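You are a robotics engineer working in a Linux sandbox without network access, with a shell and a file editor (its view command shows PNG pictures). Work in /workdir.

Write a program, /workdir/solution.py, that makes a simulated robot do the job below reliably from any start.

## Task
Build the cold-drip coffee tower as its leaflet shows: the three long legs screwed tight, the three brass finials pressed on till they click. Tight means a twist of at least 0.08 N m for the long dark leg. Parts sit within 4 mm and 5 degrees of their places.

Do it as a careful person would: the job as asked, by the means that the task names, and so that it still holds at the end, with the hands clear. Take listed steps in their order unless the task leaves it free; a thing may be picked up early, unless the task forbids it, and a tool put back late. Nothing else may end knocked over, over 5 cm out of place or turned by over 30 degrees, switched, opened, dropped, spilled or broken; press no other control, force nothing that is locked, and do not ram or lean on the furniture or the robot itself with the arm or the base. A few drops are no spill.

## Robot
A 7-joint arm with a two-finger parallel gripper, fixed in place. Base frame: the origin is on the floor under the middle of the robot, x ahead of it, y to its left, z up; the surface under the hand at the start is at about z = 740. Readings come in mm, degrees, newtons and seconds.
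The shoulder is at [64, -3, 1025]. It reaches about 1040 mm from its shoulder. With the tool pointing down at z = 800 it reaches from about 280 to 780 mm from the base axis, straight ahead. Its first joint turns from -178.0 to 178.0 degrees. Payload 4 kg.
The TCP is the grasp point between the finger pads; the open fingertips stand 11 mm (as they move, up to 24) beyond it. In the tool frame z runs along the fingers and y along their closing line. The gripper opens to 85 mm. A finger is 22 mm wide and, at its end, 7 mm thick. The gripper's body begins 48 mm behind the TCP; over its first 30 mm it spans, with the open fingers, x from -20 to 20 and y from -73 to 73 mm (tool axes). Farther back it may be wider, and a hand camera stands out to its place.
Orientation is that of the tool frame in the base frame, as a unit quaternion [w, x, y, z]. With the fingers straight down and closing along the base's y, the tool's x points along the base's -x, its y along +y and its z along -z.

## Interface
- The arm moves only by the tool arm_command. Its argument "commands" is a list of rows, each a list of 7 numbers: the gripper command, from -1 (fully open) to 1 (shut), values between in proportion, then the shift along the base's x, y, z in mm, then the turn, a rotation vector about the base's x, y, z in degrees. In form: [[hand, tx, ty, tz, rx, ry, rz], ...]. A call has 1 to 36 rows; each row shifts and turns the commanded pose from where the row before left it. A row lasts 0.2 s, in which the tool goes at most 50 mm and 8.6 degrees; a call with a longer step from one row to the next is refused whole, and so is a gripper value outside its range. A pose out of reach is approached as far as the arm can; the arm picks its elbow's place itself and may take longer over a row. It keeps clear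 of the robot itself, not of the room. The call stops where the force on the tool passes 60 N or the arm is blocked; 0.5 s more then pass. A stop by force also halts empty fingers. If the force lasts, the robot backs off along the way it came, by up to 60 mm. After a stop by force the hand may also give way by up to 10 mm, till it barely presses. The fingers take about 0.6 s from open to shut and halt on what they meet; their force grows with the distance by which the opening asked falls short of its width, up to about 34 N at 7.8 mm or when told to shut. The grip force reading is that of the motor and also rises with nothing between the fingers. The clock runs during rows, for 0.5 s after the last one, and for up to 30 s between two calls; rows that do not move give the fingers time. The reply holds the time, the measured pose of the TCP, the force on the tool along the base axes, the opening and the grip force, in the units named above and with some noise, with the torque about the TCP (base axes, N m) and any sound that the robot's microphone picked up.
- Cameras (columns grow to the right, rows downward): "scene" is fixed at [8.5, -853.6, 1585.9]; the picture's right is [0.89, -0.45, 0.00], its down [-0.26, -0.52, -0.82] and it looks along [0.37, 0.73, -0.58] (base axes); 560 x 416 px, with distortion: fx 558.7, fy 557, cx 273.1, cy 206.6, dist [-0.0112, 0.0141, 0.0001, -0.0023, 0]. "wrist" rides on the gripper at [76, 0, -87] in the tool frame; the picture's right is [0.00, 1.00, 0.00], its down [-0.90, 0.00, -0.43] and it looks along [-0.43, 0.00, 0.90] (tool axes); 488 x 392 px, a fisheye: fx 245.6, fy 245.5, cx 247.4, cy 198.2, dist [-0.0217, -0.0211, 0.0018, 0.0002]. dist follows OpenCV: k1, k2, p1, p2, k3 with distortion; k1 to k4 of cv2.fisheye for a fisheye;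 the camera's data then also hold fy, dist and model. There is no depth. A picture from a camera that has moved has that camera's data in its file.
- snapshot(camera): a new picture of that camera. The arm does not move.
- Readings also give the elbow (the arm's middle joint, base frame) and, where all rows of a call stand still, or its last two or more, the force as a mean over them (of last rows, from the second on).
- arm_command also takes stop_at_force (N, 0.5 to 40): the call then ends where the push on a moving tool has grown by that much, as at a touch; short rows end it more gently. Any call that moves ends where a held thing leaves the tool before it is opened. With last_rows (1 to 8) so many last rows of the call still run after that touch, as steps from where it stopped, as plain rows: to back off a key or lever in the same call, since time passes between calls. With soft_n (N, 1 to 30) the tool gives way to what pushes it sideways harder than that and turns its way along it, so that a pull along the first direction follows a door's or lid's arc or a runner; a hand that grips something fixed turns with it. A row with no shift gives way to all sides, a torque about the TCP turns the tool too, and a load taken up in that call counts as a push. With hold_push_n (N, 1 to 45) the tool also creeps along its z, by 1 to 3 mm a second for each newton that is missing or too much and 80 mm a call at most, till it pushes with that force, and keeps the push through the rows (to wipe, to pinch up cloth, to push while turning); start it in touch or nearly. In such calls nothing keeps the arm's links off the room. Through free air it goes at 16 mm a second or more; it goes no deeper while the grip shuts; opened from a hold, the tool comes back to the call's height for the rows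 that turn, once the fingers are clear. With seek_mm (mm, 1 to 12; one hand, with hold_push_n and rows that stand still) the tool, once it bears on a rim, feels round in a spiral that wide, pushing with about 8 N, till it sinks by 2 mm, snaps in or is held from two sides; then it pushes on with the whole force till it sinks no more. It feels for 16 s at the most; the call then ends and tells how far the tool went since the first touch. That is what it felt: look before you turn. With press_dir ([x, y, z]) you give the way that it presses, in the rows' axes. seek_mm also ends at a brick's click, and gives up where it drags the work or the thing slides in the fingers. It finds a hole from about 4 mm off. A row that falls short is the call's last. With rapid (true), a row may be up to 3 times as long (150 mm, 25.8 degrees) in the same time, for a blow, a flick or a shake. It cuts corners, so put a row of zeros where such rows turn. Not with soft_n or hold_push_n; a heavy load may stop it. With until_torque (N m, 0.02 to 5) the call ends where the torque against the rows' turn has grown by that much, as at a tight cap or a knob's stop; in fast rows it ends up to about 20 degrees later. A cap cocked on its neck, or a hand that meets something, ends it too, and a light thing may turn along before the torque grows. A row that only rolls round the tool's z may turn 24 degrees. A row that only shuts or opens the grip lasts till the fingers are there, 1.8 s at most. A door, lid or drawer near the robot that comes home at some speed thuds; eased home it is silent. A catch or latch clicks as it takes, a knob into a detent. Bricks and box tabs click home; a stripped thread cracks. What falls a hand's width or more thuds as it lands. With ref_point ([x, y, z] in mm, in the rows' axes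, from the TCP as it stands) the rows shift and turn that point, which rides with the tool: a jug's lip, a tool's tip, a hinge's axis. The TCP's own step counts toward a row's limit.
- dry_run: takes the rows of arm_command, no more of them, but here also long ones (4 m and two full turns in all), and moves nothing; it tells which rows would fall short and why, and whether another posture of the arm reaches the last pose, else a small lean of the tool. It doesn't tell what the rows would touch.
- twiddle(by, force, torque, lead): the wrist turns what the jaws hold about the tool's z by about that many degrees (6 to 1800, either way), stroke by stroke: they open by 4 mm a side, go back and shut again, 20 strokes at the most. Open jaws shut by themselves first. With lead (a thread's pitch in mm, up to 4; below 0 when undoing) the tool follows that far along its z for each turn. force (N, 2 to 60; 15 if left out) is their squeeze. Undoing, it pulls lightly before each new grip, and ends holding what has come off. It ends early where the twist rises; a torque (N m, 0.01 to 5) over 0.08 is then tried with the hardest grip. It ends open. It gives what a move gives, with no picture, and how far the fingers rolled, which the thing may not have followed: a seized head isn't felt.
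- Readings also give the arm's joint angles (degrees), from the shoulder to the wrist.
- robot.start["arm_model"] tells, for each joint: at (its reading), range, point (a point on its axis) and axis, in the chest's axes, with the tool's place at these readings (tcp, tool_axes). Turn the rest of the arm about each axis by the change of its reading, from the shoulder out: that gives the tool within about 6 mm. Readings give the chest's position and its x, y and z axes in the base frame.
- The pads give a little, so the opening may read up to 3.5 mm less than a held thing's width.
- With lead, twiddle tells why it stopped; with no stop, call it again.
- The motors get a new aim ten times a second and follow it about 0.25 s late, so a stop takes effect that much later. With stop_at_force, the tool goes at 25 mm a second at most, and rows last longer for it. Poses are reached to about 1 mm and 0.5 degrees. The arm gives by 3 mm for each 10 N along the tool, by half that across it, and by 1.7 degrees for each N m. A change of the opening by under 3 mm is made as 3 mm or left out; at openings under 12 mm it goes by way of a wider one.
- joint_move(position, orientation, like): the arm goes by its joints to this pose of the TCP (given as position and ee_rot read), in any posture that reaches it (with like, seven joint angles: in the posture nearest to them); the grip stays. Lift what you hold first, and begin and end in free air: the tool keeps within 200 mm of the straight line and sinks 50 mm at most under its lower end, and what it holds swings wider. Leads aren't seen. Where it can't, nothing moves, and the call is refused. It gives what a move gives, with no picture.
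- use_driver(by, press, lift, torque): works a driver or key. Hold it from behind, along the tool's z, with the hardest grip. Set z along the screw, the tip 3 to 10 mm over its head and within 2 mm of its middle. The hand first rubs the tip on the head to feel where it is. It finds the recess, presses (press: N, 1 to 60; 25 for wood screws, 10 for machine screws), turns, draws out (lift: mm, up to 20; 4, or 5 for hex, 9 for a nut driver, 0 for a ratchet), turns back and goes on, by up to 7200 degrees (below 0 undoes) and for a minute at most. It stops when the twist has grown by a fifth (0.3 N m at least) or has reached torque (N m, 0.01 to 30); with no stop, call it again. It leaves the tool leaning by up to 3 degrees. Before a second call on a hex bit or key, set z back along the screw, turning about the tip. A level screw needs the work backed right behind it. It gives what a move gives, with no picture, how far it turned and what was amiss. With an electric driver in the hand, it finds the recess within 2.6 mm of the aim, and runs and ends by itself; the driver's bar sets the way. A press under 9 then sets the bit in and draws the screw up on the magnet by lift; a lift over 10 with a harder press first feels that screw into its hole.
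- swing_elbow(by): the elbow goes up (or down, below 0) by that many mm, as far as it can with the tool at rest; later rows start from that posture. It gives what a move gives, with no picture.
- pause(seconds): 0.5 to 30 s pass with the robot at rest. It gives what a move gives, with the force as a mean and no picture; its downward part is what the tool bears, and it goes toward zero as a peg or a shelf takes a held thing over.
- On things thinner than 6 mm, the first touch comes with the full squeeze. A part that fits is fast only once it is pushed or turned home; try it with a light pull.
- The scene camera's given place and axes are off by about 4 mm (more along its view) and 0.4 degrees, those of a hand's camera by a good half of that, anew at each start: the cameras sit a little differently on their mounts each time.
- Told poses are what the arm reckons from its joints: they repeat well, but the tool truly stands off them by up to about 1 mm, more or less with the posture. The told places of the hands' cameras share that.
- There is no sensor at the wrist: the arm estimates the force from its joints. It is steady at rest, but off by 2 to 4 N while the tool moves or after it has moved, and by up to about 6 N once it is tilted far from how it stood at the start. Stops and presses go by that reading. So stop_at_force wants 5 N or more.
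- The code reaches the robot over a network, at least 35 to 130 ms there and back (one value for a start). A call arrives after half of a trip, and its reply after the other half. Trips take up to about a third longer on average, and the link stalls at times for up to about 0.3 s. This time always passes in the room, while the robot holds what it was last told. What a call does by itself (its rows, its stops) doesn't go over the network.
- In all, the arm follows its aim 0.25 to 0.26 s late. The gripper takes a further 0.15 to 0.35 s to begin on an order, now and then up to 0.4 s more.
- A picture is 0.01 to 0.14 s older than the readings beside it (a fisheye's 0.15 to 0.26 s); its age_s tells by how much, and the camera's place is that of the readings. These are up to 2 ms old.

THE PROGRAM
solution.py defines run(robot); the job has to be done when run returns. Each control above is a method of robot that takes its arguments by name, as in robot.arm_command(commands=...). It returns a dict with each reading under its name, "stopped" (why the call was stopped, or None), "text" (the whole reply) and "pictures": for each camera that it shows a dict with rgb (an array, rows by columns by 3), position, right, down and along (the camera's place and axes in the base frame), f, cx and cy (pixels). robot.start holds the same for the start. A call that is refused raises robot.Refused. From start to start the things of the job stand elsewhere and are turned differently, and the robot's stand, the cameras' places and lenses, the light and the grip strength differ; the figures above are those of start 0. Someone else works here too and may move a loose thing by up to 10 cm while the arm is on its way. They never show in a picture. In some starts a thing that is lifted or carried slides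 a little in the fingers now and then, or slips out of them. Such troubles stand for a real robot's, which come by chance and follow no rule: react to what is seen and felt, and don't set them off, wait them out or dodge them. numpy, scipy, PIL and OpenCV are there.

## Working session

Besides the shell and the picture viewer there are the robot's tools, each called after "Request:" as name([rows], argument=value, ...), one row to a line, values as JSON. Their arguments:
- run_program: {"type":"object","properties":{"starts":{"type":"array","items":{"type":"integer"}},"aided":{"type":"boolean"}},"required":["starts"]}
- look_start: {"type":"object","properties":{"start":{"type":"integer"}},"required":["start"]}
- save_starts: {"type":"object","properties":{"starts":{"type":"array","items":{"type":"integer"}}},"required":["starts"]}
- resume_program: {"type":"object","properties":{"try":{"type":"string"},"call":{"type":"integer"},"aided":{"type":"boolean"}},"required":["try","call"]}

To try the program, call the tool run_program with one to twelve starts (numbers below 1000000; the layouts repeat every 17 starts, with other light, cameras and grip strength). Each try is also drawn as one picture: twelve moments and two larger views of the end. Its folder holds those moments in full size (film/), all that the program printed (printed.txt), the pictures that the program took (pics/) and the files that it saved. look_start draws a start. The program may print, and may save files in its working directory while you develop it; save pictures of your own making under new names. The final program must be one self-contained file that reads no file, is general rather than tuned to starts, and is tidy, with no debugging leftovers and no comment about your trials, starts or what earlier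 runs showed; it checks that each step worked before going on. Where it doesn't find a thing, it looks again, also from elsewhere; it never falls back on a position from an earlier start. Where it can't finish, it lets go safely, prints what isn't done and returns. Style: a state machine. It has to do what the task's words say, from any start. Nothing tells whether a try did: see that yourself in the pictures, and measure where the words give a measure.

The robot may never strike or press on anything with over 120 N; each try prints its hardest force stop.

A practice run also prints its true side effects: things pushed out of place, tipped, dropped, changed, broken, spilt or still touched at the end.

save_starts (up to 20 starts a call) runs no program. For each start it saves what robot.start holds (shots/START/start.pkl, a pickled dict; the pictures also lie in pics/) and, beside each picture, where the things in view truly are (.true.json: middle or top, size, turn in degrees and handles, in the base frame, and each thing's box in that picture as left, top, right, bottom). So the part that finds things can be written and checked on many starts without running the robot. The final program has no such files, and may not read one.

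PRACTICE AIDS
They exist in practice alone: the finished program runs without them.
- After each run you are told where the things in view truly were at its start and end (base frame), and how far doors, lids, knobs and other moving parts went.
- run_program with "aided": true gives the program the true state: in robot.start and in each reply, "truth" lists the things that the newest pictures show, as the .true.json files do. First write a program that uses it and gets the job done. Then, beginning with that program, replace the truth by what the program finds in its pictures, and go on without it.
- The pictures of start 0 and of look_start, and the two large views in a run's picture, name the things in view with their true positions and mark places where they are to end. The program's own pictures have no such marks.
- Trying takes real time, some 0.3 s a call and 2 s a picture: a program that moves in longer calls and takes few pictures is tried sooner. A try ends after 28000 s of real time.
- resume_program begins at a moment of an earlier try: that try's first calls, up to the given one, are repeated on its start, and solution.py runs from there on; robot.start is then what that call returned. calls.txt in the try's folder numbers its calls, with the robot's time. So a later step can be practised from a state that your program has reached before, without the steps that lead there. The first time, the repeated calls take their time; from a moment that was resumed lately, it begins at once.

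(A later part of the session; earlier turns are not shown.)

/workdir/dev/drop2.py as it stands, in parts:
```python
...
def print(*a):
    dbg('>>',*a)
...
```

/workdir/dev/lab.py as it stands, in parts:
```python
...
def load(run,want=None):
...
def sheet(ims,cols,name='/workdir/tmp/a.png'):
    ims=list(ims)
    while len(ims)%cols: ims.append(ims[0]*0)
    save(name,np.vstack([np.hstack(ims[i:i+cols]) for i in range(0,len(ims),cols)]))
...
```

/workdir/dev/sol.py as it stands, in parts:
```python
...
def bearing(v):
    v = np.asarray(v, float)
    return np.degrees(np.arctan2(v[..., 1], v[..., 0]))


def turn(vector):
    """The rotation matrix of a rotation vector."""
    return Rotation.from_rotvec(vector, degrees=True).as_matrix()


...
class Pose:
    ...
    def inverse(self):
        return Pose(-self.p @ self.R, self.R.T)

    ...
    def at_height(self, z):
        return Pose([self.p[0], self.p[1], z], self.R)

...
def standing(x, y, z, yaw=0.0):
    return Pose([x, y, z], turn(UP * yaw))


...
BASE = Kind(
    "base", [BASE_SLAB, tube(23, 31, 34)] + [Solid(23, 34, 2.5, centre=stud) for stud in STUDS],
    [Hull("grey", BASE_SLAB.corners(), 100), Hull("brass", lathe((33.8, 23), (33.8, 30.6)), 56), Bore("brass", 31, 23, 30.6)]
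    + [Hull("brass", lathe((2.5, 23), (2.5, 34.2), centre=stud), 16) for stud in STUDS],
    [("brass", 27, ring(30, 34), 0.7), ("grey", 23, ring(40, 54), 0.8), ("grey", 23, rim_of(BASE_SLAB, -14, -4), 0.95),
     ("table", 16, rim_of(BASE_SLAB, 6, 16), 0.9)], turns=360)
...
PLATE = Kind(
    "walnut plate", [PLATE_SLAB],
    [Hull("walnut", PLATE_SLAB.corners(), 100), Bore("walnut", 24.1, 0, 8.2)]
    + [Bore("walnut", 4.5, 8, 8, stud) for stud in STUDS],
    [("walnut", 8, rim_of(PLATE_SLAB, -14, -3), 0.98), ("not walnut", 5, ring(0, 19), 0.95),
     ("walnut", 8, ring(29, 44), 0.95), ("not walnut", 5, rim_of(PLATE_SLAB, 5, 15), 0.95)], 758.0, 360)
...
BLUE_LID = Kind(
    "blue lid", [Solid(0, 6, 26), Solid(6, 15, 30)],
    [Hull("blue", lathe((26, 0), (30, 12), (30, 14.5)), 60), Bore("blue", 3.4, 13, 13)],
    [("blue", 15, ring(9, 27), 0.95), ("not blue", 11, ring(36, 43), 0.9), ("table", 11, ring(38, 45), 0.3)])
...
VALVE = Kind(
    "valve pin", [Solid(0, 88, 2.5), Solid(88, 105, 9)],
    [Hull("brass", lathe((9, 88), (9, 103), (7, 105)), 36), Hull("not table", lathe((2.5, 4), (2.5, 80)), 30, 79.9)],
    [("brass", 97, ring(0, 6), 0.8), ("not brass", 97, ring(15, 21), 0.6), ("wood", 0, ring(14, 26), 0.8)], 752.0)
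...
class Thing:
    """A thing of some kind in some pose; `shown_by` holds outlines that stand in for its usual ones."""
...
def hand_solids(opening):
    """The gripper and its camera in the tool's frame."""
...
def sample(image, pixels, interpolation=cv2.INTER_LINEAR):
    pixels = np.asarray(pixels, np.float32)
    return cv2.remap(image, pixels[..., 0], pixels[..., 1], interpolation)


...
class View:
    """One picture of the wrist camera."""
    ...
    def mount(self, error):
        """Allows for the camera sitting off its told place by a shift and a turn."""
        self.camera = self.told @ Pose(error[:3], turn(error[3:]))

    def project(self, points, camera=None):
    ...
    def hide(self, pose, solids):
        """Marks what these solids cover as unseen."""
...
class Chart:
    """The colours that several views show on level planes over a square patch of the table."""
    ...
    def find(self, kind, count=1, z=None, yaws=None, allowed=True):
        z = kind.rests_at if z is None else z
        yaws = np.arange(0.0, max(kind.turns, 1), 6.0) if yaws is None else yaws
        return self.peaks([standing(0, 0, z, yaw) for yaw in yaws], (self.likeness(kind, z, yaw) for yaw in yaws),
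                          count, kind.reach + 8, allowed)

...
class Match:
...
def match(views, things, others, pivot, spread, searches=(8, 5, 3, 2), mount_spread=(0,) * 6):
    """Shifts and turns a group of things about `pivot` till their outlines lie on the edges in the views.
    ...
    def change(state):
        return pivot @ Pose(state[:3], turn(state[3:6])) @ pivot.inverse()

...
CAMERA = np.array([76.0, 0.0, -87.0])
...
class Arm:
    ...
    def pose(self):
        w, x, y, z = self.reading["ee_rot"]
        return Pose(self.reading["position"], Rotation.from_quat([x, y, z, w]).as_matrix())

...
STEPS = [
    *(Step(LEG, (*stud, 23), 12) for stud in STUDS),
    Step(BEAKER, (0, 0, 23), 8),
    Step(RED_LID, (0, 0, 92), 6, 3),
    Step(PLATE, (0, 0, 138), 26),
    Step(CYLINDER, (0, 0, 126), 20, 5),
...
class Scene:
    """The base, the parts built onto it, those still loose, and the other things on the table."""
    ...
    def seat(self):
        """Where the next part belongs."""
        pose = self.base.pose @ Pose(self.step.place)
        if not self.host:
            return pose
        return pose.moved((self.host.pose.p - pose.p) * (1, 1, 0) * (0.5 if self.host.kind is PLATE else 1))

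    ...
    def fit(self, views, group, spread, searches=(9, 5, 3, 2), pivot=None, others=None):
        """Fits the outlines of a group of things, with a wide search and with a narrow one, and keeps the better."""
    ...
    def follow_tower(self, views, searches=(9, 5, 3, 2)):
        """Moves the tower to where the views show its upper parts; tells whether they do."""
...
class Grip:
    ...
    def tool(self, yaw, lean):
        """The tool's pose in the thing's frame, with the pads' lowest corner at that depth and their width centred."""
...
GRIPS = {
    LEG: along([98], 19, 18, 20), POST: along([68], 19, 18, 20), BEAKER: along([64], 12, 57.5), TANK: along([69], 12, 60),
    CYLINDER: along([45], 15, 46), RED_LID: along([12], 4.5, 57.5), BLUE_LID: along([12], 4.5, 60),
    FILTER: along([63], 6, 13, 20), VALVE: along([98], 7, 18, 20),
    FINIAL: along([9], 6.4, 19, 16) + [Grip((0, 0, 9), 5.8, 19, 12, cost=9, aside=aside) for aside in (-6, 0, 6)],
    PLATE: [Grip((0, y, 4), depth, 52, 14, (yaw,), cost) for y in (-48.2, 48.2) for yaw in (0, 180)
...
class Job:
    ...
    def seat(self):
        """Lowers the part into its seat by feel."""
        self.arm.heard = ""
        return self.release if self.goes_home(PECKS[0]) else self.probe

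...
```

```bash
cd /workdir/dev; cat t55.py; echo ------; cat pics.py; echo ------; cat lab.py; echo -----; cat hook.py; echo ----; cat build.sh; echo ---; cat ed.py; echo ---; cat drop2_tail.py; echo; cat ../runs/030_start18/printed.txt; ls ../runs/030_start18
```

```text
from lab import *
ims=[]
def crop(rgb,label):
    im=cv2.resize(rgb[150:270,207:287],None,fx=4,fy=4,interpolation=cv2.INTER_CUBIC); cv2.putText(im,label,(3,14),0,.5,(255,255,0),1); return im
for n in (1586,1593,1619): ims.append(crop(cv2.imread(f'/workdir/runs/030_start18/pics/{n}_wrist.png')[...,::-1],str(n)))
for run in ('020_start12','020_start13','020_start14','019_start2','029_start5','029_start14','027_start7','025_start12','017_start0'):
    V=load(run,lambda n,step,state,part: step==17 and state in('carry',))
    for v in list(V.values())[-1:]: ims.append(crop(v.picture['rgb'],f'{run[:3]}_{run[9:]}#{v.n}'))
sheet(ims,6)
------
import sys,glob,re,cv2,numpy as np
run=sys.argv[1]; a,b=int(sys.argv[2]),int(sys.argv[3]); cols=int(sys.argv[4]) if len(sys.argv)>4 else 6; sc=float(sys.argv[5]) if len(sys.argv)>5 else .66
F=sorted((int(re.search(r'(\d+)_wrist',f)[1]),f) for f in glob.glob(f'/workdir/runs/{run}/pics/*_wrist.png'))
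ims=[]
for n,f in F:
    if a<=n<=b: im=cv2.resize(cv2.imread(f),None,fx=sc,fy=sc,interpolation=cv2.INTER_AREA); cv2.putText(im,str(n),(3,14),0,.5,(0,255,255),1); ims.append(im)
while len(ims)%cols: ims.append(ims[0]*0)
cv2.imwrite('/workdir/tmp/a.png',np.vstack([np.hstack(ims[i:i+cols]) for i in range(0,len(ims),cols)]))
------
"""offline helpers: pictures of a run with their context"""
import re,sys,time,glob,os
import numpy as np, cv2
from sol import *
from replay import records
from common import save
np.set_printoptions(precision=2,suppress=True,linewidth=200)
NAMES={'walnut plate':PLATE,'long dark leg':LEG,'short black post':POST,'brass finial':FINIAL,'red banded beaker':BEAKER,'blue banded tank':TANK,'green flanged cylinder':CYLINDER,'stalked filter disc':FILTER,'valve pin':VALVE,'red funnel lid':RED_LID,'blue tank lid':BLUE_LID}
def find_run(run):
    return os.path.basename(glob.glob(f'/workdir/runs/{run}*')[0]) if not os.path.exists(f'/workdir/runs/{run}') else run
def load(run,want=None):
    run=find_run(run); log=open(f'/workdir/runs/{run}/log.txt').read()
    m=re.findall(r'\d+/\d+ \[([^\]]*)\] ->',log); mount=np.array(m[-1].split(),float) if m else np.zeros(6)
    states=[(int(a),int(b),c,d.strip()) for a,b,c,d in re.findall(r'^#(\d+) t=\d+ \[(\d+)\] (\w+) ([a-z ]*)',log,re.M)]
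    out={}; tc=np.array([140,170,155.]); last=None
    for n,(name,k,o) in enumerate(records(run)):
        if name!='snapshot':
            if 'position' in o: last=o
            continue
        if k.get('camera')!='wrist': continue
        st=[s for s in states if s[0]<n][-1]
        if want and not want(n,*st[1:]): continue
        v=View(o['pictures']['wrist'],tc); tc=v.table_colour; v.mount(mount)
        w,x,y,z=last['ee_rot']; v.tool=Pose(last['position'],Rotation.from_quat([x,y,z,w]).as_matrix()); v.opening=last['opening']
        v.hide(v.tool,hand_solids(v.opening)); v.n=n; v.step,v.state,v.part=st[1:]; v.truth=o.get('truth'); v.run=run; v.mnt=mount
        out[n]=v
    return out
def true_things(v,kind=None):
    T=v.truth['things'] if isinstance(v.truth,dict) else v.truth
    return [Thing(NAMES[t['name']],standing(*t['centre'][:2],t['foot_top_z'][0],t['yaw'])) for t in T if t['name'] in NAMES and (kind is None or NAMES[t['name']] is kind)]
def overlay(v,things,half=60,sc=4,centre=None,dots=True):
    rgb=(v.picture['rgb']*(0.75+0.25*v.open[...,None])).astype(np.uint8)
    im=cv2.resize(rgb,None,fx=sc,fy=sc,interpolation=cv2.INTER_CUBIC); al=[]
    for t in things:
        for o in t.outlines:
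            P=t.pose(o.edge(t.pose.inverse()(v.camera.p))[0])
            for u in (v.project(P)+.5)*sc-.5:
                if dots: cv2.circle(im,(int(round(u[0])),int(round(u[1]))),1,(255,0,255),-1)
                al.append(u)
    m=(np.min(al,0)+np.max(al,0))/2 if centre is None else np.array(centre)*sc
    im=cv2.getRectSubPix(im,(int(2*half*sc),int(2*half*sc)),(float(int(m[0])),float(int(m[1]))))
    cv2.putText(im,f'{getattr(v,"run","")[9:]}#{getattr(v,"n","")}',(3,14),0,0.5,(255,255,0),1); return im
def sheet(ims,cols,name='/workdir/tmp/a.png'):
    ims=list(ims)
    while len(ims)%cols: ims.append(ims[0]*0)
    save(name,np.vstack([np.hstack(ims[i:i+cols]) for i in range(0,len(ims),cols)]))
def fitdims(groups,params,searches=(6,4,3,2,2),zs=0.01,verbose=True,others=None):
    """groups: [(views, thing)], params: [(object, attr)] or lists of them"""
    params=[p if isinstance(p,list) else [p] for p in params]
    def bump(p,d):
        for o,a in p:
            if callable(o): o(d)
            else: setattr(o,a,getattr(o,a)+d)
    for p in params: bump(p,.0137)
    N=len(params); M=N+4*len(groups)+1; sw=0.0
    for search in searches:
        A=[];b=[];shown=0;tag=[]
        for g,(views,t) in enumerate(groups):
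            for v in views:
                for oi,o in enumerate(t.kind.outlines):
                    eye=t.pose.inverse()(v.camera.p); P,al,out=o.edge(eye)
                    if not len(P): continue
                    W=t.pose(P); u=v.project(W); nr=unit(v.project(t.pose(P+.1*al))-u)[:,::-1]*(1,-1); nr*=np.sign(((v.project(t.pose(P+.1*out))-u)*nr).sum(1))[:,None]
                    vis=sample(v.open,u[None])[0]>.99
                    if others: vis&=~blocked(t.pose(P+out),v.camera.p,others(v,t))
                    off,f=find_edges(v,u,nr,o.colour,search); J=np.zeros((len(P),M)); ok=True
                    for i,p in enumerate(params):
                        bump(p,.002); Q=o.edge(eye)[0]; bump(p,-.002)
                        if len(Q)!=len(P): ok=False; break
                        J[:,i]=((v.project(t.pose(Q))-u)*nr).sum(1)/.002
                    if not ok: continue
                    for i in range(3): J[:,N+4*g+i]=((v.project(W+.01*np.eye(3)[i])-u)*nr).sum(1)/.01
                    J[:,N+4*g+3]=((v.project(t.pose(P@turn(UP*.01).T))-u)*nr).sum(1)/.01*bool(t.kind.turns)
                    J[:,-1]=not isinstance(o,Band); k=vis&f&(np.abs(J).max(1)<50)
                    A.append(J[k]); b.append((off-J[:,-1]*sw)[k]); shown+=vis.sum(); tag+=[oi]*k.sum()
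        A=np.vstack(A);b=np.concatenate(b);x=np.zeros(M); pri=np.r_[np.full(N,3.),np.tile([5,5,zs,3],len(groups)),.3]**-2.
        for sc in np.linspace(search/2,.6,6):
            Wt=A.T/(1+((b-A@x)/sc)**2); H=Wt@A+np.diag(pri); x=np.linalg.solve(H,Wt@b-np.r_[np.zeros(M-1),sw/.09])
        for p,d in zip(params,x): bump(p,d)
        for g,(_,t) in enumerate(groups): t.pose=Pose(t.pose.p+x[N+4*g:N+4*g+3],turn(UP*x[N+4*g+3])@t.pose.R)
        sw+=x[-1]
    r=b-A@x; sd=np.sqrt(np.diag(np.linalg.inv(H))); tag=np.array(tag)
    if verbose:
        print(groups[0][1].kind.name,f'met {(np.abs(r)<1).sum()}/{shown} swell {sw:.2f}',' '.join(f'{type(p[0][0]).__name__}.{p[0][1]}={p[0][0](0) if callable(p[0][0]) else getattr(*p[0]):.2f}±{s:.2f}' for p,s in zip(params,sd)),'per outline',[f'{(np.abs(r[tag==i])<1).sum()}/{(tag==i).sum()}' for i in np.unique(tag)])
def sets(pattern='*'):
    import pickle
    for f in sorted(glob.glob(f'/workdir/tmp/set_{pattern}.pkl')):
        L=pickle.load(open(f,'rb'))
        for v in L: v.open=v.open.astype(np.float32)
        yield os.path.basename(f)[4:-4],L
KN={k.name:k for k in list(globals().values()) if isinstance(k,Kind)}
def raw(v): return v.truth['things'] if isinstance(v.truth,dict) else v.truth
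def true_middle(v,kind,near):
    L=[t for t in raw(v) if NAMES.get(t['name']) is kind]
    if not L: return None
    t=min(L,key=lambda t:np.linalg.norm(np.array(t['centre'])-near))
    return t if np.linalg.norm(np.array(t['centre'])-near)<90 else None
def as_thing(t):
    kind=NAMES[t['name']]; p=standing(*t['centre'][:2],(t['foot_top_z'][0]+t['foot_top_z'][1]-kind.height)/2,t['yaw'])
    if kind is PLATE: p=p@standing(0,0,0,90)@standing(-11.6,0,0)
    return Thing(kind,p)
-----


# ======== development only
import pickle, time, traceback, builtins
_log=open('log.txt','w')
def dbg(*a):
    builtins.print(*a,file=_log,flush=True)
def print(*a):
    dbg('>>',*a)
np.set_printoptions(precision=1,suppress=True,linewidth=200)
class Rec:
    def __init__(s,r): s.r=r; s.start=r.start; s.Refused=r.Refused; s.n=0; s.f=open('rec.pkl','wb'); s.truth={}; s.keep(r.start,'start',{})
    def keep(s,o,name,k):
        pickle.dump((name,k,{a:b for a,b in o.items()}),s.f); s.f.flush()
        if o.get('truth'): s.truth=o['truth']
    def __getattr__(s,name):
        def call(**k):
            o=getattr(s.r,name)(**k); s.n+=1; s.keep(o,name,k)
            if name!='snapshot' and (o.get('stopped') or o.get('heard') or 'hold_push_n' in k or name=='twiddle'):
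                ex=[l for l in o['text'].split('\n') if l.split(':')[0] not in ('t','position','ee_rot','wrist_force','ft_torque','opening','finger_force','joint angles','elbow','chest position','chest axes') and not l.startswith('joints allow')]
                dbg(f'    #{s.n}',name,{a:b for a,b in k.items() if a not in('commands','press_dir')},o['position'],'F',o['wrist_force'],'o',o['opening'],str(ex).replace('the force on the tool changed by as much as was asked','touch').split('; the commanded pose')[0][:200], np.round(o['joint angles']) if name=='twiddle' else '')
            return o
        return call
TN={'long leg':'long dark leg','short post':'short black post','filter disc':'stalked filter disc','blue lid':'blue tank lid'}
def true_of(job,t):
    c=t.pose((0,0,t.kind.height/2)) if t.kind is not PLATE else t.pose((11.7,0,4))
    T=job.robot.truth; T=T['things'] if isinstance(T,dict) and 'things' in T else T
    L=[x for x in T if x['name']==TN.get(t.kind.name,t.kind.name)]
    if not L: return ''
    x=min(L,key=lambda x:np.linalg.norm(x['centre']-c)); return f"true-est {x['centre']-c} z {x['foot_top_z']} tilt {x['tilt']}"
def _state(name):
    f=getattr(Job,name)
    def g(self):
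        dbg(f'#{self.robot.n} t={self.arm.reading["t"]:.0f} [{len(self.scene.built)}] {name}',self.part.kind.name if self.part else '',self.arm.pose.p, 'j',np.round(self.arm.reading['joint angles']).astype(int) if name in('carry','seat') else '')
        r=f(self)
        if name=='check' and self.part: dbg('   ',true_of(self,self.part))
        if name in('calibrate','survey','search'): dbg('    loose',len(self.scene.loose),'missing',[k.name for k in set(s.kind for s in STEPS) if sum(t.kind is k for t in self.scene.things())<sum(s.kind is k for s in STEPS)],[t.kind.name for t in self.scene.others])
        return r
    setattr(Job,name,g)
for _n in [n for n in 'survey calibrate prepare grasp carry seat screw snap_on check recover give_up finish search release probe peck put_down accept make_room push draw_out'.split() if hasattr(Job,n)]: _state(_n)
_match=match; _quiet=[0]
def match(views,things,others,pivot,spread,*a,**k):
    r=_match(views,things,others,pivot,spread,*a,**k); d=pivot.inverse()@r.change@pivot
    if not _quiet[0]: dbg('    match',things[-1].kind.name[:12],len(things),'v',len(views),d.p,turn_vector(d.R),f'{r.met}/{r.shown}',*( [np.array2string(r.mount,precision=2)] if r.mount.any() else []),'->',(r.change@things[-1].pose).p)
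    return r
def _hush(f):
    def g(self,*a,**k):
        q=_quiet[0]; _quiet[0]=1
        try: return f(self,*a,**k)
        finally: _quiet[0]=q
    return g
Scene.take_stock=_hush(Scene.take_stock); Scene.find_missing=_hush(Scene.find_missing); Scene.find_others=_hush(Scene.find_others)
_plan=make_plan
def make_plan(scene,part,seat,*a,**k):
    t=time.time(); r=_plan(scene,part,seat,*a,**k)
    if r: T=part.pose@r.tool; E=seat@r.rest@r.tool; dbg(f'    plan grip {r.grip.middle} yaw {T.yaw:.0f} lean {np.degrees(np.arcsin(T.R[2,0])):.0f} -> {seat.p} tilt {r.rest.tilt:.0f} yaw {E.yaw:.0f} lean {np.degrees(np.arcsin(E.R[2,0])):.0f} {time.time()-t:.1f}s')
    else: dbg('    plan none')
    return r
_ident=Scene.identify
def identify(self,views,part):
    q=_quiet[0]; _quiet[0]=1; t=time.time(); m=part.middle
    try: r=_ident(self,views,part)
    finally: _quiet[0]=q
    dbg(f'    identify {part.kind.name} from {m} score {r:.2f} middle {part.middle} tilt {part.pose.tilt:.0f} heading {bearing(part.pose.R[:,2]):.0f} {time.time()-t:.1f}s',true_of(JOB[0],part) if JOB else '')
    return r
Scene.identify=identify
JOB=[]
def run(robot):
    job=Job(robot if type(robot).__name__=='Replay' else Rec(robot)); t=time.time(); JOB.append(job)
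    try: job.run()
    except Exception: dbg(traceback.format_exc()); raise
    import resource; dbg('real',time.time()-t,'calls',job.robot.n,'MB',resource.getrusage(resource.RUSAGE_SELF).ru_maxrss//1000)
_send=Arm.send
def send(self,steps,**o):
    r=_send(self,steps,**o)
    if len(steps)==2 and steps[0][2]==-2: dbg('      push',self.pose.p[2].round(1),self.force,self.heard)
    return r
Arm.send=send
----
#!/bin/bash
cd /workdir; cat src/[a-z]_*.py > dev/sol.py
if [ "$1" == final ]; then cp dev/sol.py solution.py; else cat dev/sol.py dev/${1:-hook}.py > solution.py 2>/dev/null; fi
---
def sub(f,a,b,c=1):
    f='/workdir/src/'+f if '/' not in f else f
    s=open(f).read(); assert s.count(a)>=1,(f,a); open(f,'w').write(s.replace(a,b) if c==0 else s.replace(a,b,c))
def between(f,a,b,new):
    f='/workdir/src/'+f if '/' not in f else f
    s=open(f).read(); i=s.index(a); j=s.index(b,i+1) if b else len(s); open(f,'w').write(s[:i]+new+s[j:])
---


# ---- full build with some parts let fall on their way
import random
_carry=Job.carry
def carry(s):
    if not hasattr(s,'todo'):
        s.rng=random.Random(int(np.asarray(s.robot.start['pictures']['wrist']['rgb']).sum().item()))
        s.todo={s.rng.choice([0,1,2]),s.rng.choice([3,4,5,6,7]),s.rng.choice([7,8,9,10,11]),s.rng.choice([12,13,14]),s.rng.choice([15,16,17])}
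        dbg('TODO',sorted(s.todo))
    k=len(s.scene.built)
    if k not in s.todo or s.shelf: return _carry(s)
    s.todo.remove(k); s.arm.rise(20,4.0)
    poses=s.way_to(s.tool_at_goal(s.entry()+HEADROOM))
    steps=s.arm.steps_to(poses[:max(3,int(len(poses)*s.rng.uniform(.08,.8)))],30.)
    rows=[[float(np.clip(1-2*s.arm.asked/85,-1,1)),*map(float,x)] for x in steps][:72]
    a=float(np.clip(1-2*(s.arm.asked+(25 if s.part.kind is not PLATE else 18))/85,-1,1))
    for r in rows[-2:]: r[0]=a
    rows+=[[a,0,0,0,0,0,0]]*4
    while rows:
        n=len(rows)-36 if len(rows)>36 else 36
        s.arm.note(s.robot.arm_command(commands=rows[:min(n,36)])); rows=rows[min(n,36):]
    s.arm.asked=s.arm.opening
    dbg('DROP',k,s.part.kind.name,'from',(s.arm.pose@s.hold).p,s.arm.heard); s.arm.heard=''
    raise Trouble('dropped')
Job.carry=carry

trouble with part 8: the arm was stopped on its way: stopped in row 6: the held thing left the tool; the commanded pose is now the measured one
trouble with part 10: the arm was stopped on its way: stopped in row 5: the held thing left the tool; the commanded pose is now the measured one
trouble with part 18: the arm was stopped on its way: stopped in row 6: the held thing left the tool; the commanded pose is now the measured one
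trouble with part 18: the valve pin is not where it was
trouble with part 18: the valve pin is not where it was
trouble with part 18: the valve pin is not where it was
trouble with part 18: the valve pin is not where it was
trouble with part 18: the valve pin is not where it was
trouble with part 18: the valve pin is not where it was
the tower is built
calls.txt
film
film.png
pics
printed.txt
solution.py
```

```bash
cd /workdir/dev; python t55.py; ls ../runs/030_start18/pics | grep wrist.png | sort -n | tail -75 | tr '\n' ' '; cat ../runs/030_start18/pics/1593_wrist.json; tail -130 ../runs/030_start18/calls.txt | cut -c1-200 | head -20
```

```text
1311_wrist.png 1318_wrist.png 1321_wrist.png 1324_wrist.png 1330_wrist.png 1333_wrist.png 1336_wrist.png 1339_wrist.png 1342_wrist.png 1345_wrist.png 1348_wrist.png 1351_wrist.png 1354_wrist.png 1357_wrist.png 1361_wrist.png 1367_wrist.png 1370_wrist.png 1373_wrist.png 1380_wrist.png 1383_wrist.png 1387_wrist.png 1393_wrist.png 1396_wrist.png 1399_wrist.png 1402_wrist.png 1405_wrist.png 1408_wrist.png 1411_wrist.png 1414_wrist.png 1417_wrist.png 1420_wrist.png 1423_wrist.png 1430_wrist.png 1433_wrist.png 1436_wrist.png 1443_wrist.png 1446_wrist.png 1449_wrist.png 1455_wrist.png 1458_wrist.png 1461_wrist.png 1464_wrist.png 1467_wrist.png 1470_wrist.png 1473_wrist.png 1476_wrist.png 1479_wrist.png 1482_wrist.png 1485_wrist.png 1492_wrist.png 1495_wrist.png 1498_wrist.png 1505_wrist.png 1508_wrist.png 1511_wrist.png 1517_wrist.png 1520_wrist.png 1523_wrist.png 1526_wrist.png 1529_wrist.png 1532_wrist.png 1535_wrist.png 1538_wrist.png 1541_wrist.png 1544_wrist.png 1547_wrist.png 1553_wrist.png 1556_wrist.png 1560_wrist.png 1565_wrist.png 1586_wrist.png 1593_wrist.png 1619_wrist.png 1701_wrist.png 1704_wrist.png {"position": [585.7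, 109.2, 1302.0], "right": [0.2521, -0.9677, -0.0016], "down": [-0.9224, -0.2409, 0.3018], "along": [-0.2924, -0.0746, -0.9534], "f": 245.6, "cx": 247.4, "cy": 198.2, "fy": 245.5, "dist": [-0.0217, -0.0211, 0.0018, 0.0002], "model": "fisheye", "age_s": 0.255}1511 3065.3 s arm_command
1512 3066.3 s arm_command
1513 3067.2 s arm_command
1514 3068.2 s arm_command
1515 3069.1 s arm_command
1516 3070.1 s arm_command
1517 3071.0 s arm_command
1518 3072.0 s arm_command
1519 3073.1 s arm_command
1520 3073.9 s arm_command
1521 3074.8 s arm_command
1522 3074.9 s snapshot
1523 3076.1 s arm_command
1524 3076.8 s arm_command
1525 3078.2 s arm_command
1526 3080.2 s arm_command
1527 3087.2 s arm_command
1528 3088.2 s arm_command
1529 3088.2 s snapshot
1530 3089.8 s arm_command
```

View /workdir/tmp/a.png

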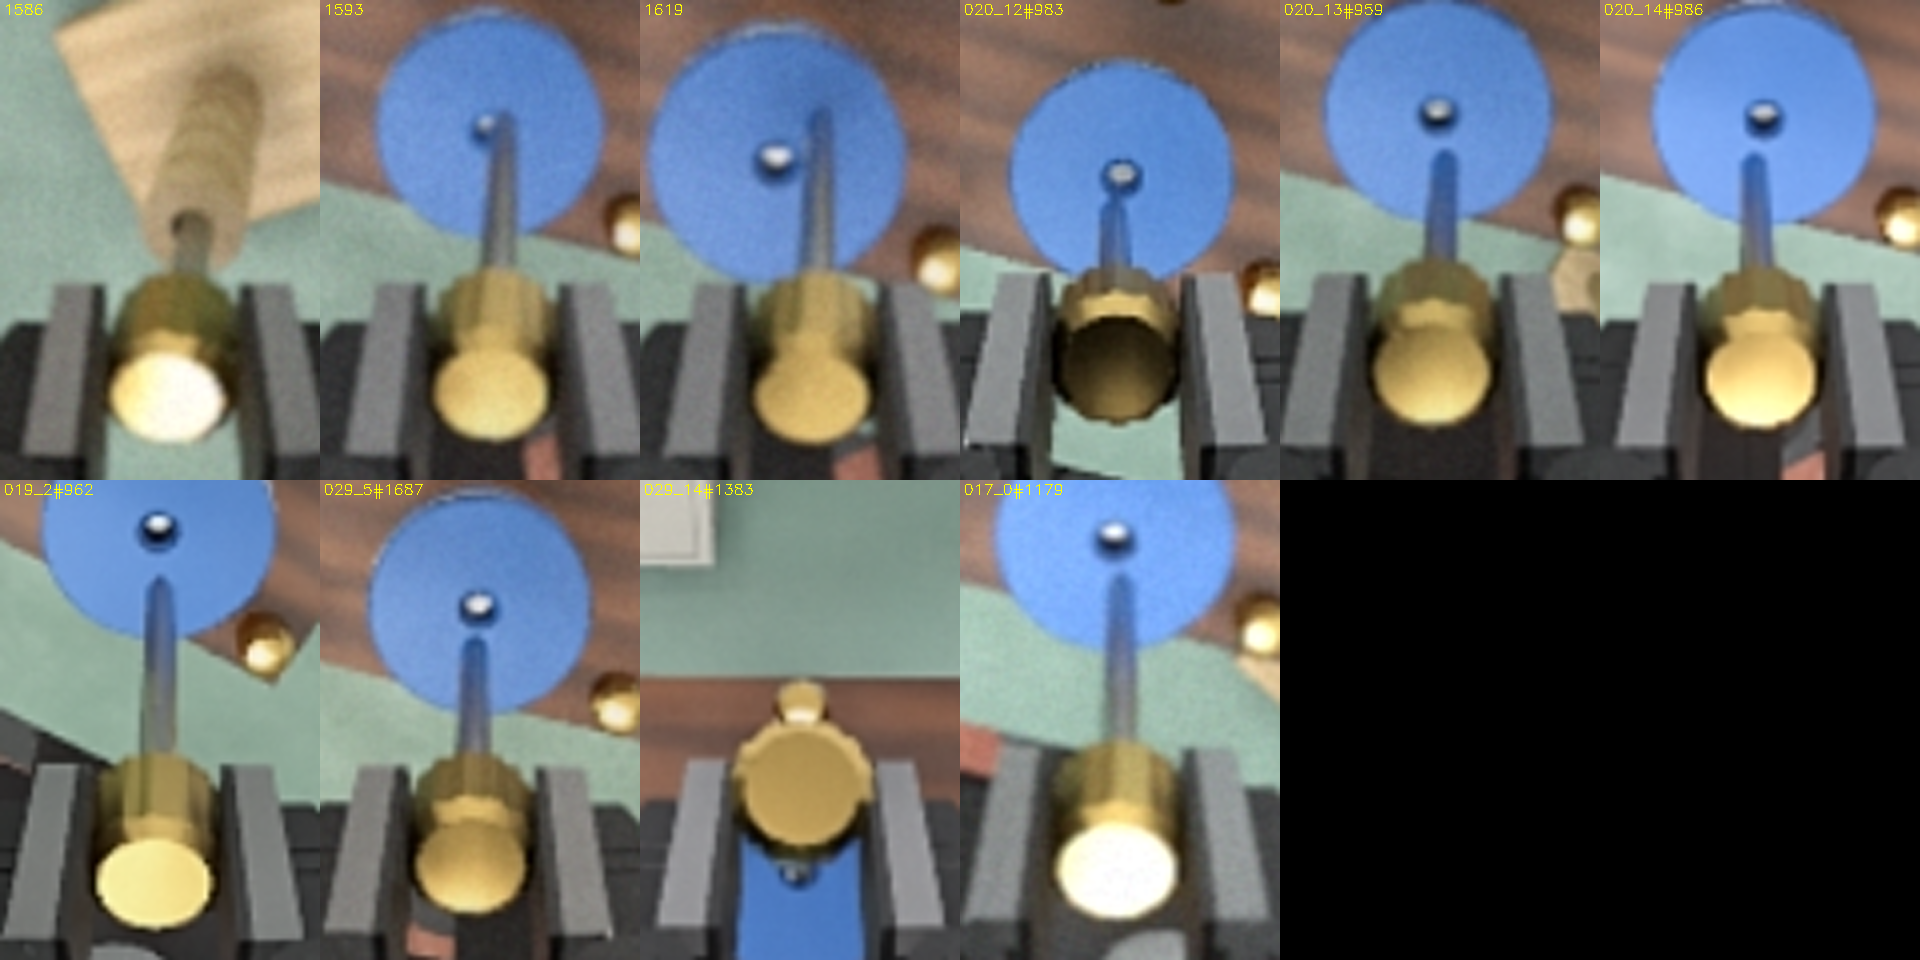

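```bash
cd /workdir/dev; for r in 020_start12 020_start13 020_start14 019_start2 029_start5 029_start14 017_start0 020_start15 020_start16 020_start3 019_start10 019_start11 019_start3 019_start6 019_start7 029_start0 029_start3 029_start6 029_start9; do echo == $r; awk '/\[17\] /{f=1} f' ../runs/$r/log.txt | grep -E 'plan|\[17\]|match valve' | cut -c1-150 | grep -E 'plan|probe|peck|recover|v 2|v 3' | head -8; done; cat t41.py | head -40; cat replay.py
```

```text
== 020_start12
    plan grip (0, 0, 98) yaw -30 lean 15 -> [624.1 196.5 964.5] tilt 0 yaw 15 lean 15 4.7s
    match valve pin 1 v 2 [-1.  -0.9 -0.1] [-0.5  1.   0. ] 72/72 -> [622.4 195.2 964.4]
    match valve pin 1 v 2 [-1.  -0.9 -0.1] [-0.5  1.   0. ] 72/72 -> [622.4 195.2 964.4]
== 020_start13
    plan grip (0, 0, 98) yaw 75 lean 8 -> [524.8 145.1 964.5] tilt 0 yaw 15 lean 8 5.8s
    match valve pin 1 v 2 [-0.1 -0.3  0.2] [-0.6  1.   0. ] 57/72 -> [524.  144.1 964.7]
    match valve pin 1 v 2 [-0.1 -0.3  0.2] [-0.6  1.   0. ] 57/72 -> [524.  144.1 964.7]
== 020_start14
    plan grip (0, 0, 98) yaw -15 lean 8 -> [576.1  94.7 964.5] tilt 0 yaw 15 lean 8 5.9s
    match valve pin 1 v 2 [-0.3 -0.1  0. ] [0.3 0.2 0. ] 57/72 -> [575.5  94.8 964.5]
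    match valve pin 1 v 2 [-0.3 -0.1  0. ] [0.3 0.2 0. ] 57/72 -> [575.5  94.8 964.5]
== 019_start2
    plan grip (0, 0, 98) yaw 0 lean 0 -> [472.8 195.3 964.5] tilt 0 yaw 29 lean 0 6.2s
    match valve pin 1 v 2 [ 0.1 -0.2 -0.1] [-0. -0.  0.] 57/72 -> [473.1 195.2 964.4]
    match valve pin 1 v 2 [ 0.1 -0.2 -0.1] [-0. -0.  0.] 57/72 -> [473.1 195.2 964.4]
== 029_start5
    plan grip (0, 0, 98) yaw 0 lean 8 -> [526.3 194.8 964.5] tilt 0 yaw 15 lean 8 1.5s
    match valve pin 1 v 2 [-0.2  0.3  0. ] [-0.5  0.2  0. ] 59/72 -> [525.9 194.7 964.5]
    match valve pin 1 v 2 [-0.2  0.3  0. ] [-0.5  0.2  0. ] 59/72 -> [526.  194.7 964.5]
== 029_start14
    plan grip (0, 0, 98) yaw -15 lean 8 -> [574.9  94.7 964.5] tilt 0 yaw 15 lean 8 1.5s
#1335 t=2707 [17] recover valve pin [ 550.3   43.2 1200. ] j 
    plan grip (0, 0, 96) yaw 104 lean -45 -> [574.9  94.7 977.5] tilt 0 yaw 0 lean 41 1.0s
    match valve pin 1 v 2 [-0.1  0.2  0. ] [0.3 0.7 0. ] 57/72 -> [574.4  95.1 964.5]
    match valve pin 1 v 2 [-0.1  0.2  0. ] [0.3 0.7 0. ] 57/72 -> [574.4  95.1 964.5]
== 017_start0
    plan grip (0, 0, 98) yaw 0 lean 0 spin 15 3.9s
    match valve pin 1 v 2 [-0.4 -0.2  0.2] [0.1 0.7 0. ] 40/72 -> [474.  142.2 972.2]
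== 020_start15
    plan grip (0, 0, 98) yaw -45 lean 15 -> [576.5 195.4 964.5] tilt 0 yaw 14 lean 15 5.2s
    match valve pin 1 v 2 [-0.5 -0.3 -0.1] [-0.1  1.7  0. ] 72/72 -> [574.8 195.2 964.4]
    match valve pin 1 v 2 [-0.5 -0.3 -0.1] [-0.1  1.7  0. ] 72/72 -> [574.8 195.2 964.4]
== 020_start16
    plan grip (0, 0, 98) yaw 0 lean 8 -> [527.  245.3 964.5] tilt 0 yaw 30 lean 8 4.7s
    match valve pin 1 v 2 [ 0.2 -0.2 -0. ] [0.5 0.8 0. ] 53/72 -> [526.7 245.8 964.5]
    match valve pin 1 v 2 [ 0.2 -0.2 -0. ] [0.4 0.8 0. ] 53/72 -> [526.7 245.7 964.5]
== 020_start3
    plan grip (0, 0, 98) yaw -60 lean 15 -> [574.  296.3 964.5] tilt 0 yaw 30 lean 15 4.2s
    match valve pin 1 v 2 [-1.1 -0.6  0. ] [-0.7  1.4  0. ] 72/72 -> [571.5 295.4 964.5]
    match valve pin 1 v 2 [-1.1 -0.6  0. ] [-0.7  1.4  0. ] 72/72 -> [571.5 295.4 964.5]
== 019_start10
    plan grip (0, 0, 98) yaw 15 lean 15 -> [624.7  97.8 964.5] tilt 0 yaw 15 lean 15 5.6s
    match valve pin 1 v 2 [-0.7  0.1 -0.2] [-0.7  1.3  0. ] 72/72 -> [622.8  97.4 964.4]
    match valve pin 1 v 2 [-0.7  0.1 -0.2] [-0.7  1.3  0. ] 72/72 -> [622.8  97.4 964.4]
== 019_start11
    plan grip (0, 0, 98) yaw -30 lean 8 -> [ 580.4 -162.1  964.5] tilt 0 yaw -15 lean 8 5.0s
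    match valve pin 1 v 2 [-0.  -0.   0.2] [-0.3  1.1  0. ] 59/72 -> [ 579.7 -162.5  964.7]
    match valve pin 1 v 2 [-0.  -0.   0.2] [-0.3  1.1  0. ] 59/72 -> [ 579.7 -162.5  964.7]
== 019_start3
== 019_start6
    plan grip (0, 0, 98) yaw -15 lean 0 -> [524.1  94.  964.5] tilt 0 yaw 15 lean 0 4.5s
    match valve pin 1 v 2 [-0.8 -0.3  0.2] [-0.1  0.5  0. ] 58/72 -> [522.7  93.6 964.7]
    match valve pin 1 v 2 [-0.7 -0.4  0.2] [-0.2  0.4  0. ] 56/72 -> [523.   93.4 964.7]
== 019_start7
== 029_start0
== 029_start3
== 029_start6
== 029_start9
from lab import *
def first_scene(run):
    V=list(load(run,lambda n,step,state,part: n<80 and state in('survey','calibrate')).values())
    sc=Scene(); l,p=Chart(V[:11],(520,0),680,4.0).find(BASE)[0]; sc.base=Thing(BASE,p); sc.refine(V[11:14],sc.base)
    sc.find_others(V); sc.find_missing(V); sc.note_rest(); sc.note_bare_table(); sc.note_start(V); return sc
def build(sc,n):
    for st in STEPS[:n]:
        seat=sc.seat(); part=min([t for t in sc.loose if t.kind is st.kind],key=lambda t:np.linalg.norm(t.pose.p-seat.p)); part.pose=seat; sc.loose.remove(part); sc.built.append(part)
_id=Scene.identify
def ident(s,views,part):
    m=part.middle; r=_id(s,views,part); print('   id',m,f'{r:.2f}',part.middle,round(part.pose.tilt),round(bearing(part.pose.R[:,2]))); return r
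Scene.identify=ident
def trial(run,n,kind,search,exam,also=()):
    sc=first_scene(run); build(sc,n)
    for k in (*also,kind): sc.lose([t for t in sc.loose if t.kind is k][0])
    V=load(run,lambda n,*a: search[0]<n<=search[1] or exam[0]<n<=exam[1])
    S=[v for n,v in V.items() if search[0]<n<=search[1]]; E=[v for n,v in V.items() if exam[0]<n<=exam[1]]
    sc.upset[kind]=S[0].camera.p; print(run,kind.name,len(S),len(E)); sc.find_fallen(S,kind)
    L=[t for t in sc.loose if t.kind is kind]
    if L and E: print('  examine'); sc.identify(E,L[0]); print('  hover',sc.fit(E[:1],L,(4,4,0,0,0,2)))
if __name__=='__main__':
    trial('028_start4',0,BEAKER,(225,235),(235,245),[TANK])
    trial('028_start4',0,TANK,(245,255),(255,265),[BEAKER])
    trial('027_start15',15,TANK,(1491,1501),(0,0))
    trial('027_start15',15,TANK,(1501,1537),(0,0))
import sys,pickle,os
class Refused(Exception): pass
class End(BaseException): pass
def records(run):
    with open(f'/workdir/runs/{run}/rec.pkl','rb') as f:
        while True:
            try: yield pickle.load(f)
            except EOFError: return
class Replay:
    Refused=Refused
    def __init__(s,run): s.it=records(run); s.start=next(s.it)[2]; s.n=0; s.truth={}
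    def __getattr__(s,name):
        def call(**k):
            try: n,kk,o=next(s.it)
            except StopIteration: raise End('end')
            if n!=name: raise End(f'diverged at {s.n}: {name} vs {n}')
            s.n+=1; return o
        return call
```

```bash
cd /workdir/dev; python pics.py 030_start18 1560 1704 4 1.0
```

```text
(no output)
```

View /workdir/tmp/a.png

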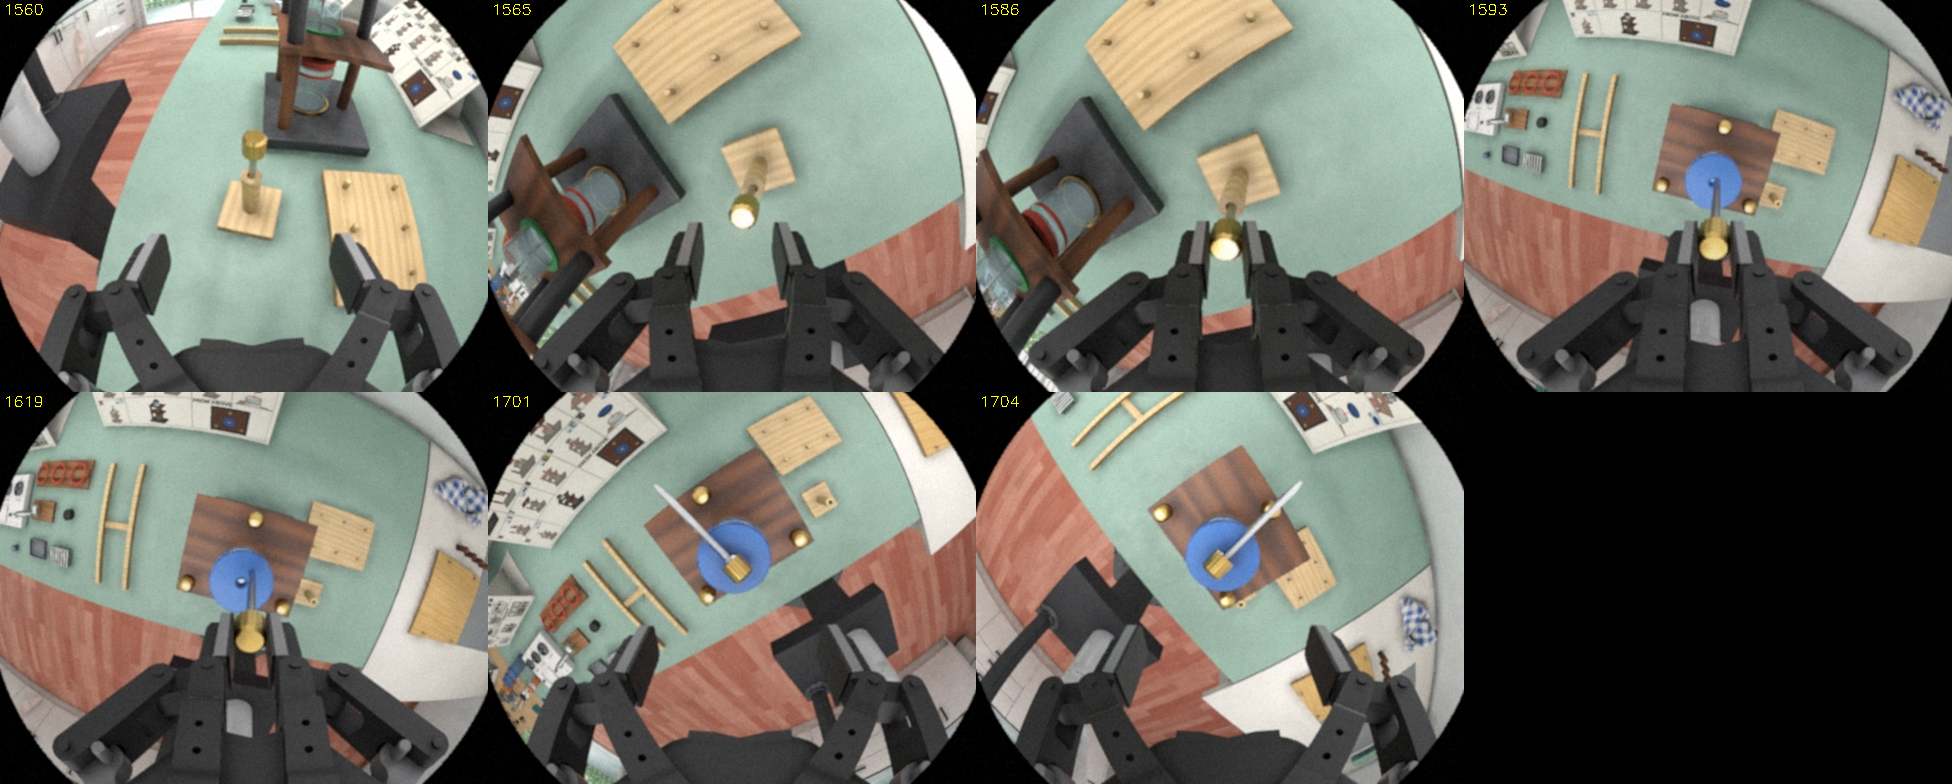

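```bash
cd /workdir/dev; cat > t60.py <<'E'
from lab import *
import json
def from_pic(run,n,mount=np.zeros(6),opening=17.5):
    d=json.load(open(f'/workdir/runs/{run}/pics/{n}_wrist.json')); d['rgb']=np.ascontiguousarray(cv2.imread(f'/workdir/runs/{run}/pics/{n}_wrist.png')[...,::-1])
    v=View(d,np.array([140,170,155.])); v.mount(mount); v.n=n; v.run=run
    C=np.array([[0,1,0],[-.902,0,-.431],[-.431,0,.902]]).T
    R=v.told.R@C.T; U,_,W=np.linalg.svd(R); R=U@W; v.tool=Pose(v.told.p-R@CAMERA,R); v.opening=opening; v.hide(v.tool,hand_solids(opening)); return v
def find_swing(view, pin, pivot):
    swings, sways = np.arange(-24, 24.1, 0.25), np.arange(-3, 3.1, 0.5)
    turns = [turn([sway, swing, 0]) for sway, swing in product(sways, swings)]
    tips = pivot(np.array(turns) @ pivot.inverse()(pin.pose.p)).reshape(len(sways), len(swings), 3)
    view = copy(view); view.open=view.open.copy(); view.hide(pin.pose, pin.kind.solids[1:])
    left, middle, right = (sample(view.hue.astype(np.float32), view.project(tips + aside * pivot.R[:, 1])) for aside in (-5, 0, 5))
    shaft = np.minimum(*(np.linalg.norm(middle - side, axis=-1) for side in (left, right)))
    seen = sample(view.open, view.project(tips))
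    return swings,sways,shaft,seen
if __name__=='__main__':
    L=[from_pic('030_start18',n) for n in (1593,1619)]
    for run in '020_start12 020_start13 020_start14 019_start2 029_start5 020_start15 020_start16 020_start3 019_start10 019_start11 019_start6'.split():
        L+=list(load(run,lambda n,step,state,part: step==17 and state in('carry',)).values())[-1:]
    import pickle; pickle.dump(L,open('/workdir/tmp/pins.pkl','wb'))
E
python t60.py; cat > t61.py <<'E'
from t60 import *
import pickle
L=pickle.load(open('/workdir/tmp/pins.pkl','rb')); ims=[]
for v in L:
    lean=np.degrees(np.arcsin(v.tool.R[2,0])); g=GRIPS[VALVE][0]
    pin=Thing(VALVE,v.tool@g.tool(0,lean).inverse()); pivot=standing(*pin.pose(g.middle),bearing(v.tool.R[:,1])-90)
    sw,sy,sh,seen=find_swing(v,pin,pivot)
    print(v.run,v.n,round(lean,1),pin.pose.tilt, v.project([pin.pose.p]), pivot.R[:,0]@v.tool.R[:,0])
    im=np.uint8(np.clip(sh*600,0,255)); im=np.dstack([im,im*(seen>.5),im]); im[:,96,0]=255
    im=cv2.resize(im,None,fx=6,fy=6,interpolation=0); cv2.putText(im,f'{v.run} {v.n} {lean:.0f}',(3,14),0,.5,(255,255,0),1); ims.append(im)
sheet(ims,1)
E
python t61.py
```

```text
030_start18 1593 8.0 0.09247953047277384 [[247.4  190.96]] -0.9903287609006552
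030_start18 1619 8.2 7.449878353908667e-05 [[247.4  191.38]] -0.989739839585059
020_start12 983 15.0 0.05241578645812383 [[246.41 201.54]] -0.9661097332162851
020_start13 959 7.7 0.00881784486493643 [[245.46 186.7 ]] -0.9908659214908866
020_start14 986 7.8 0.11984679989597603 [[246.24 190.21]] -0.9908253972644844
019_start2 962 -0.1 0.02896171928665863 [[246.2  175.62]] -0.9999981298193016
029_start5 1687 7.9 0.014790194447374182 [[246.18 190.54]] -0.9905850147991206
020_start15 995 14.6 0.12653487582044748 [[245.95 201.03]] -0.9676657954513983
020_start16 955 7.9 0.11508058652948533 [[241.76 188.06]] -0.9905748798908105
020_start3 992 15.0 0.09866032523349684 [[247.43 199.81]] -0.9658004920777917
019_start10 949 15.0 0.3013792090668801 [[246.37 202.44]] -0.9659570415878107
019_start11 1036 7.8 0.24089819369458404 [[244.61 193.32]] -0.9907877614638385
019_start6 1032 0.2 0.1429456596359571 [[246.31 178.7 ]] -0.999993116699089
```

View /workdir/tmp/a.png

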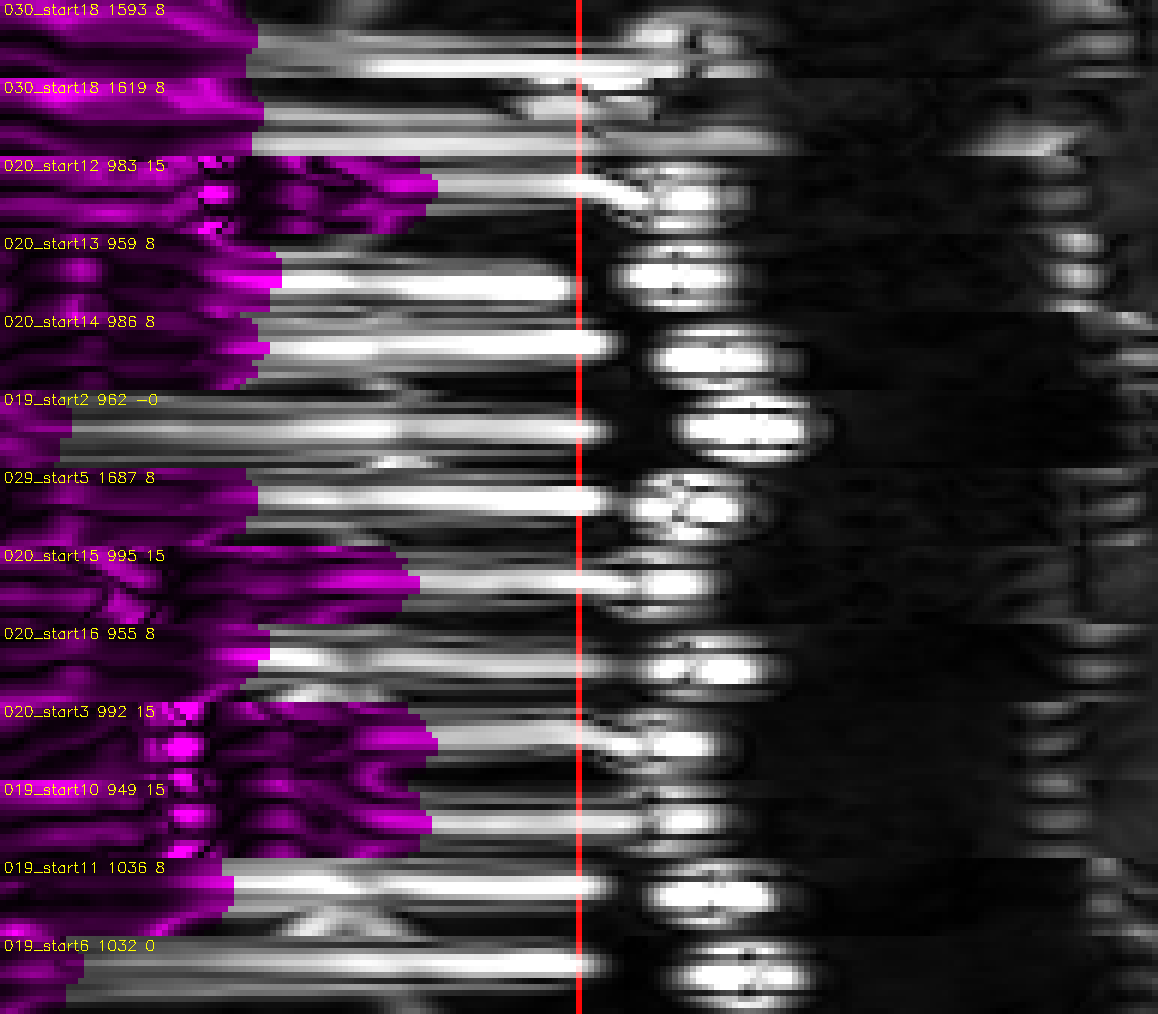

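```bash
cd /workdir/dev; cat > t62.py <<'E'
from t60 import *
V=[from_pic('030_start18',n,opening=85) for n in (1701,1704)]
ch=Chart(V,(520,100),120,2.0); l,p=ch.find(PLATE,z=971.)[0]; print(l,p.p,p.yaw)
sc=Scene(); sc.base=Thing(BASE,p.at_height(740))
for st in STEPS[:17]: sc.built.append(Thing(st.kind,sc.seat()))
print(sc.follow_tower(V,(14,9,5,3,2)))
part=Thing(VALVE,sc.seat()); sc.loose.append(part)
r=sc.fit(V,[part],(2,2,.5,2,2,2),(5,3,2,2)); print(r.met,r.shown,r.closeness,(r.change@part.pose).p-part.pose.p)
for run in '020_start12 020_start13 020_start14 019_start2 029_start5 020_start15 020_start16 020_start3 019_start10 019_start11 019_start6 029_start14'.split():
    W=list(load(run,lambda n,step,state,part: step==17 and state in('check',)).values())[:2]
    log=open(f'/workdir/runs/{run}/log.txt').read(); p=np.array(re.findall(r'match valve pin 1 v 2 .*-> \[(.*)\]',log)[-1].split(),float)
    t=Thing(VALVE,standing(*p)); lid=Thing(BLUE_LID,standing(*p[:2],1037)); s=Scene(); s.base=lid
    r=match(W,[t],[lid],standing(*t.middle),(2,2,.5,2,2,0),(5,3,2,2)); print(run,r.met,r.shown,round(r.closeness))
E
python t62.py
```

```text
0.36289042234420776 [527.  93. 971.] 0.0
True
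32 72 24.463024342683404 [-1.28 -0.51  0.03]
020_start12 72 72 65
020_start13 57 72 54
020_start14 56 72 51
019_start2 57 72 56
029_start5 58 72 56
020_start15 72 72 63
020_start16 53 72 49
020_start3 72 72 65
019_start10 72 72 64
019_start11 58 72 55
019_start6 55 72 51
029_start14 57 72 51
```

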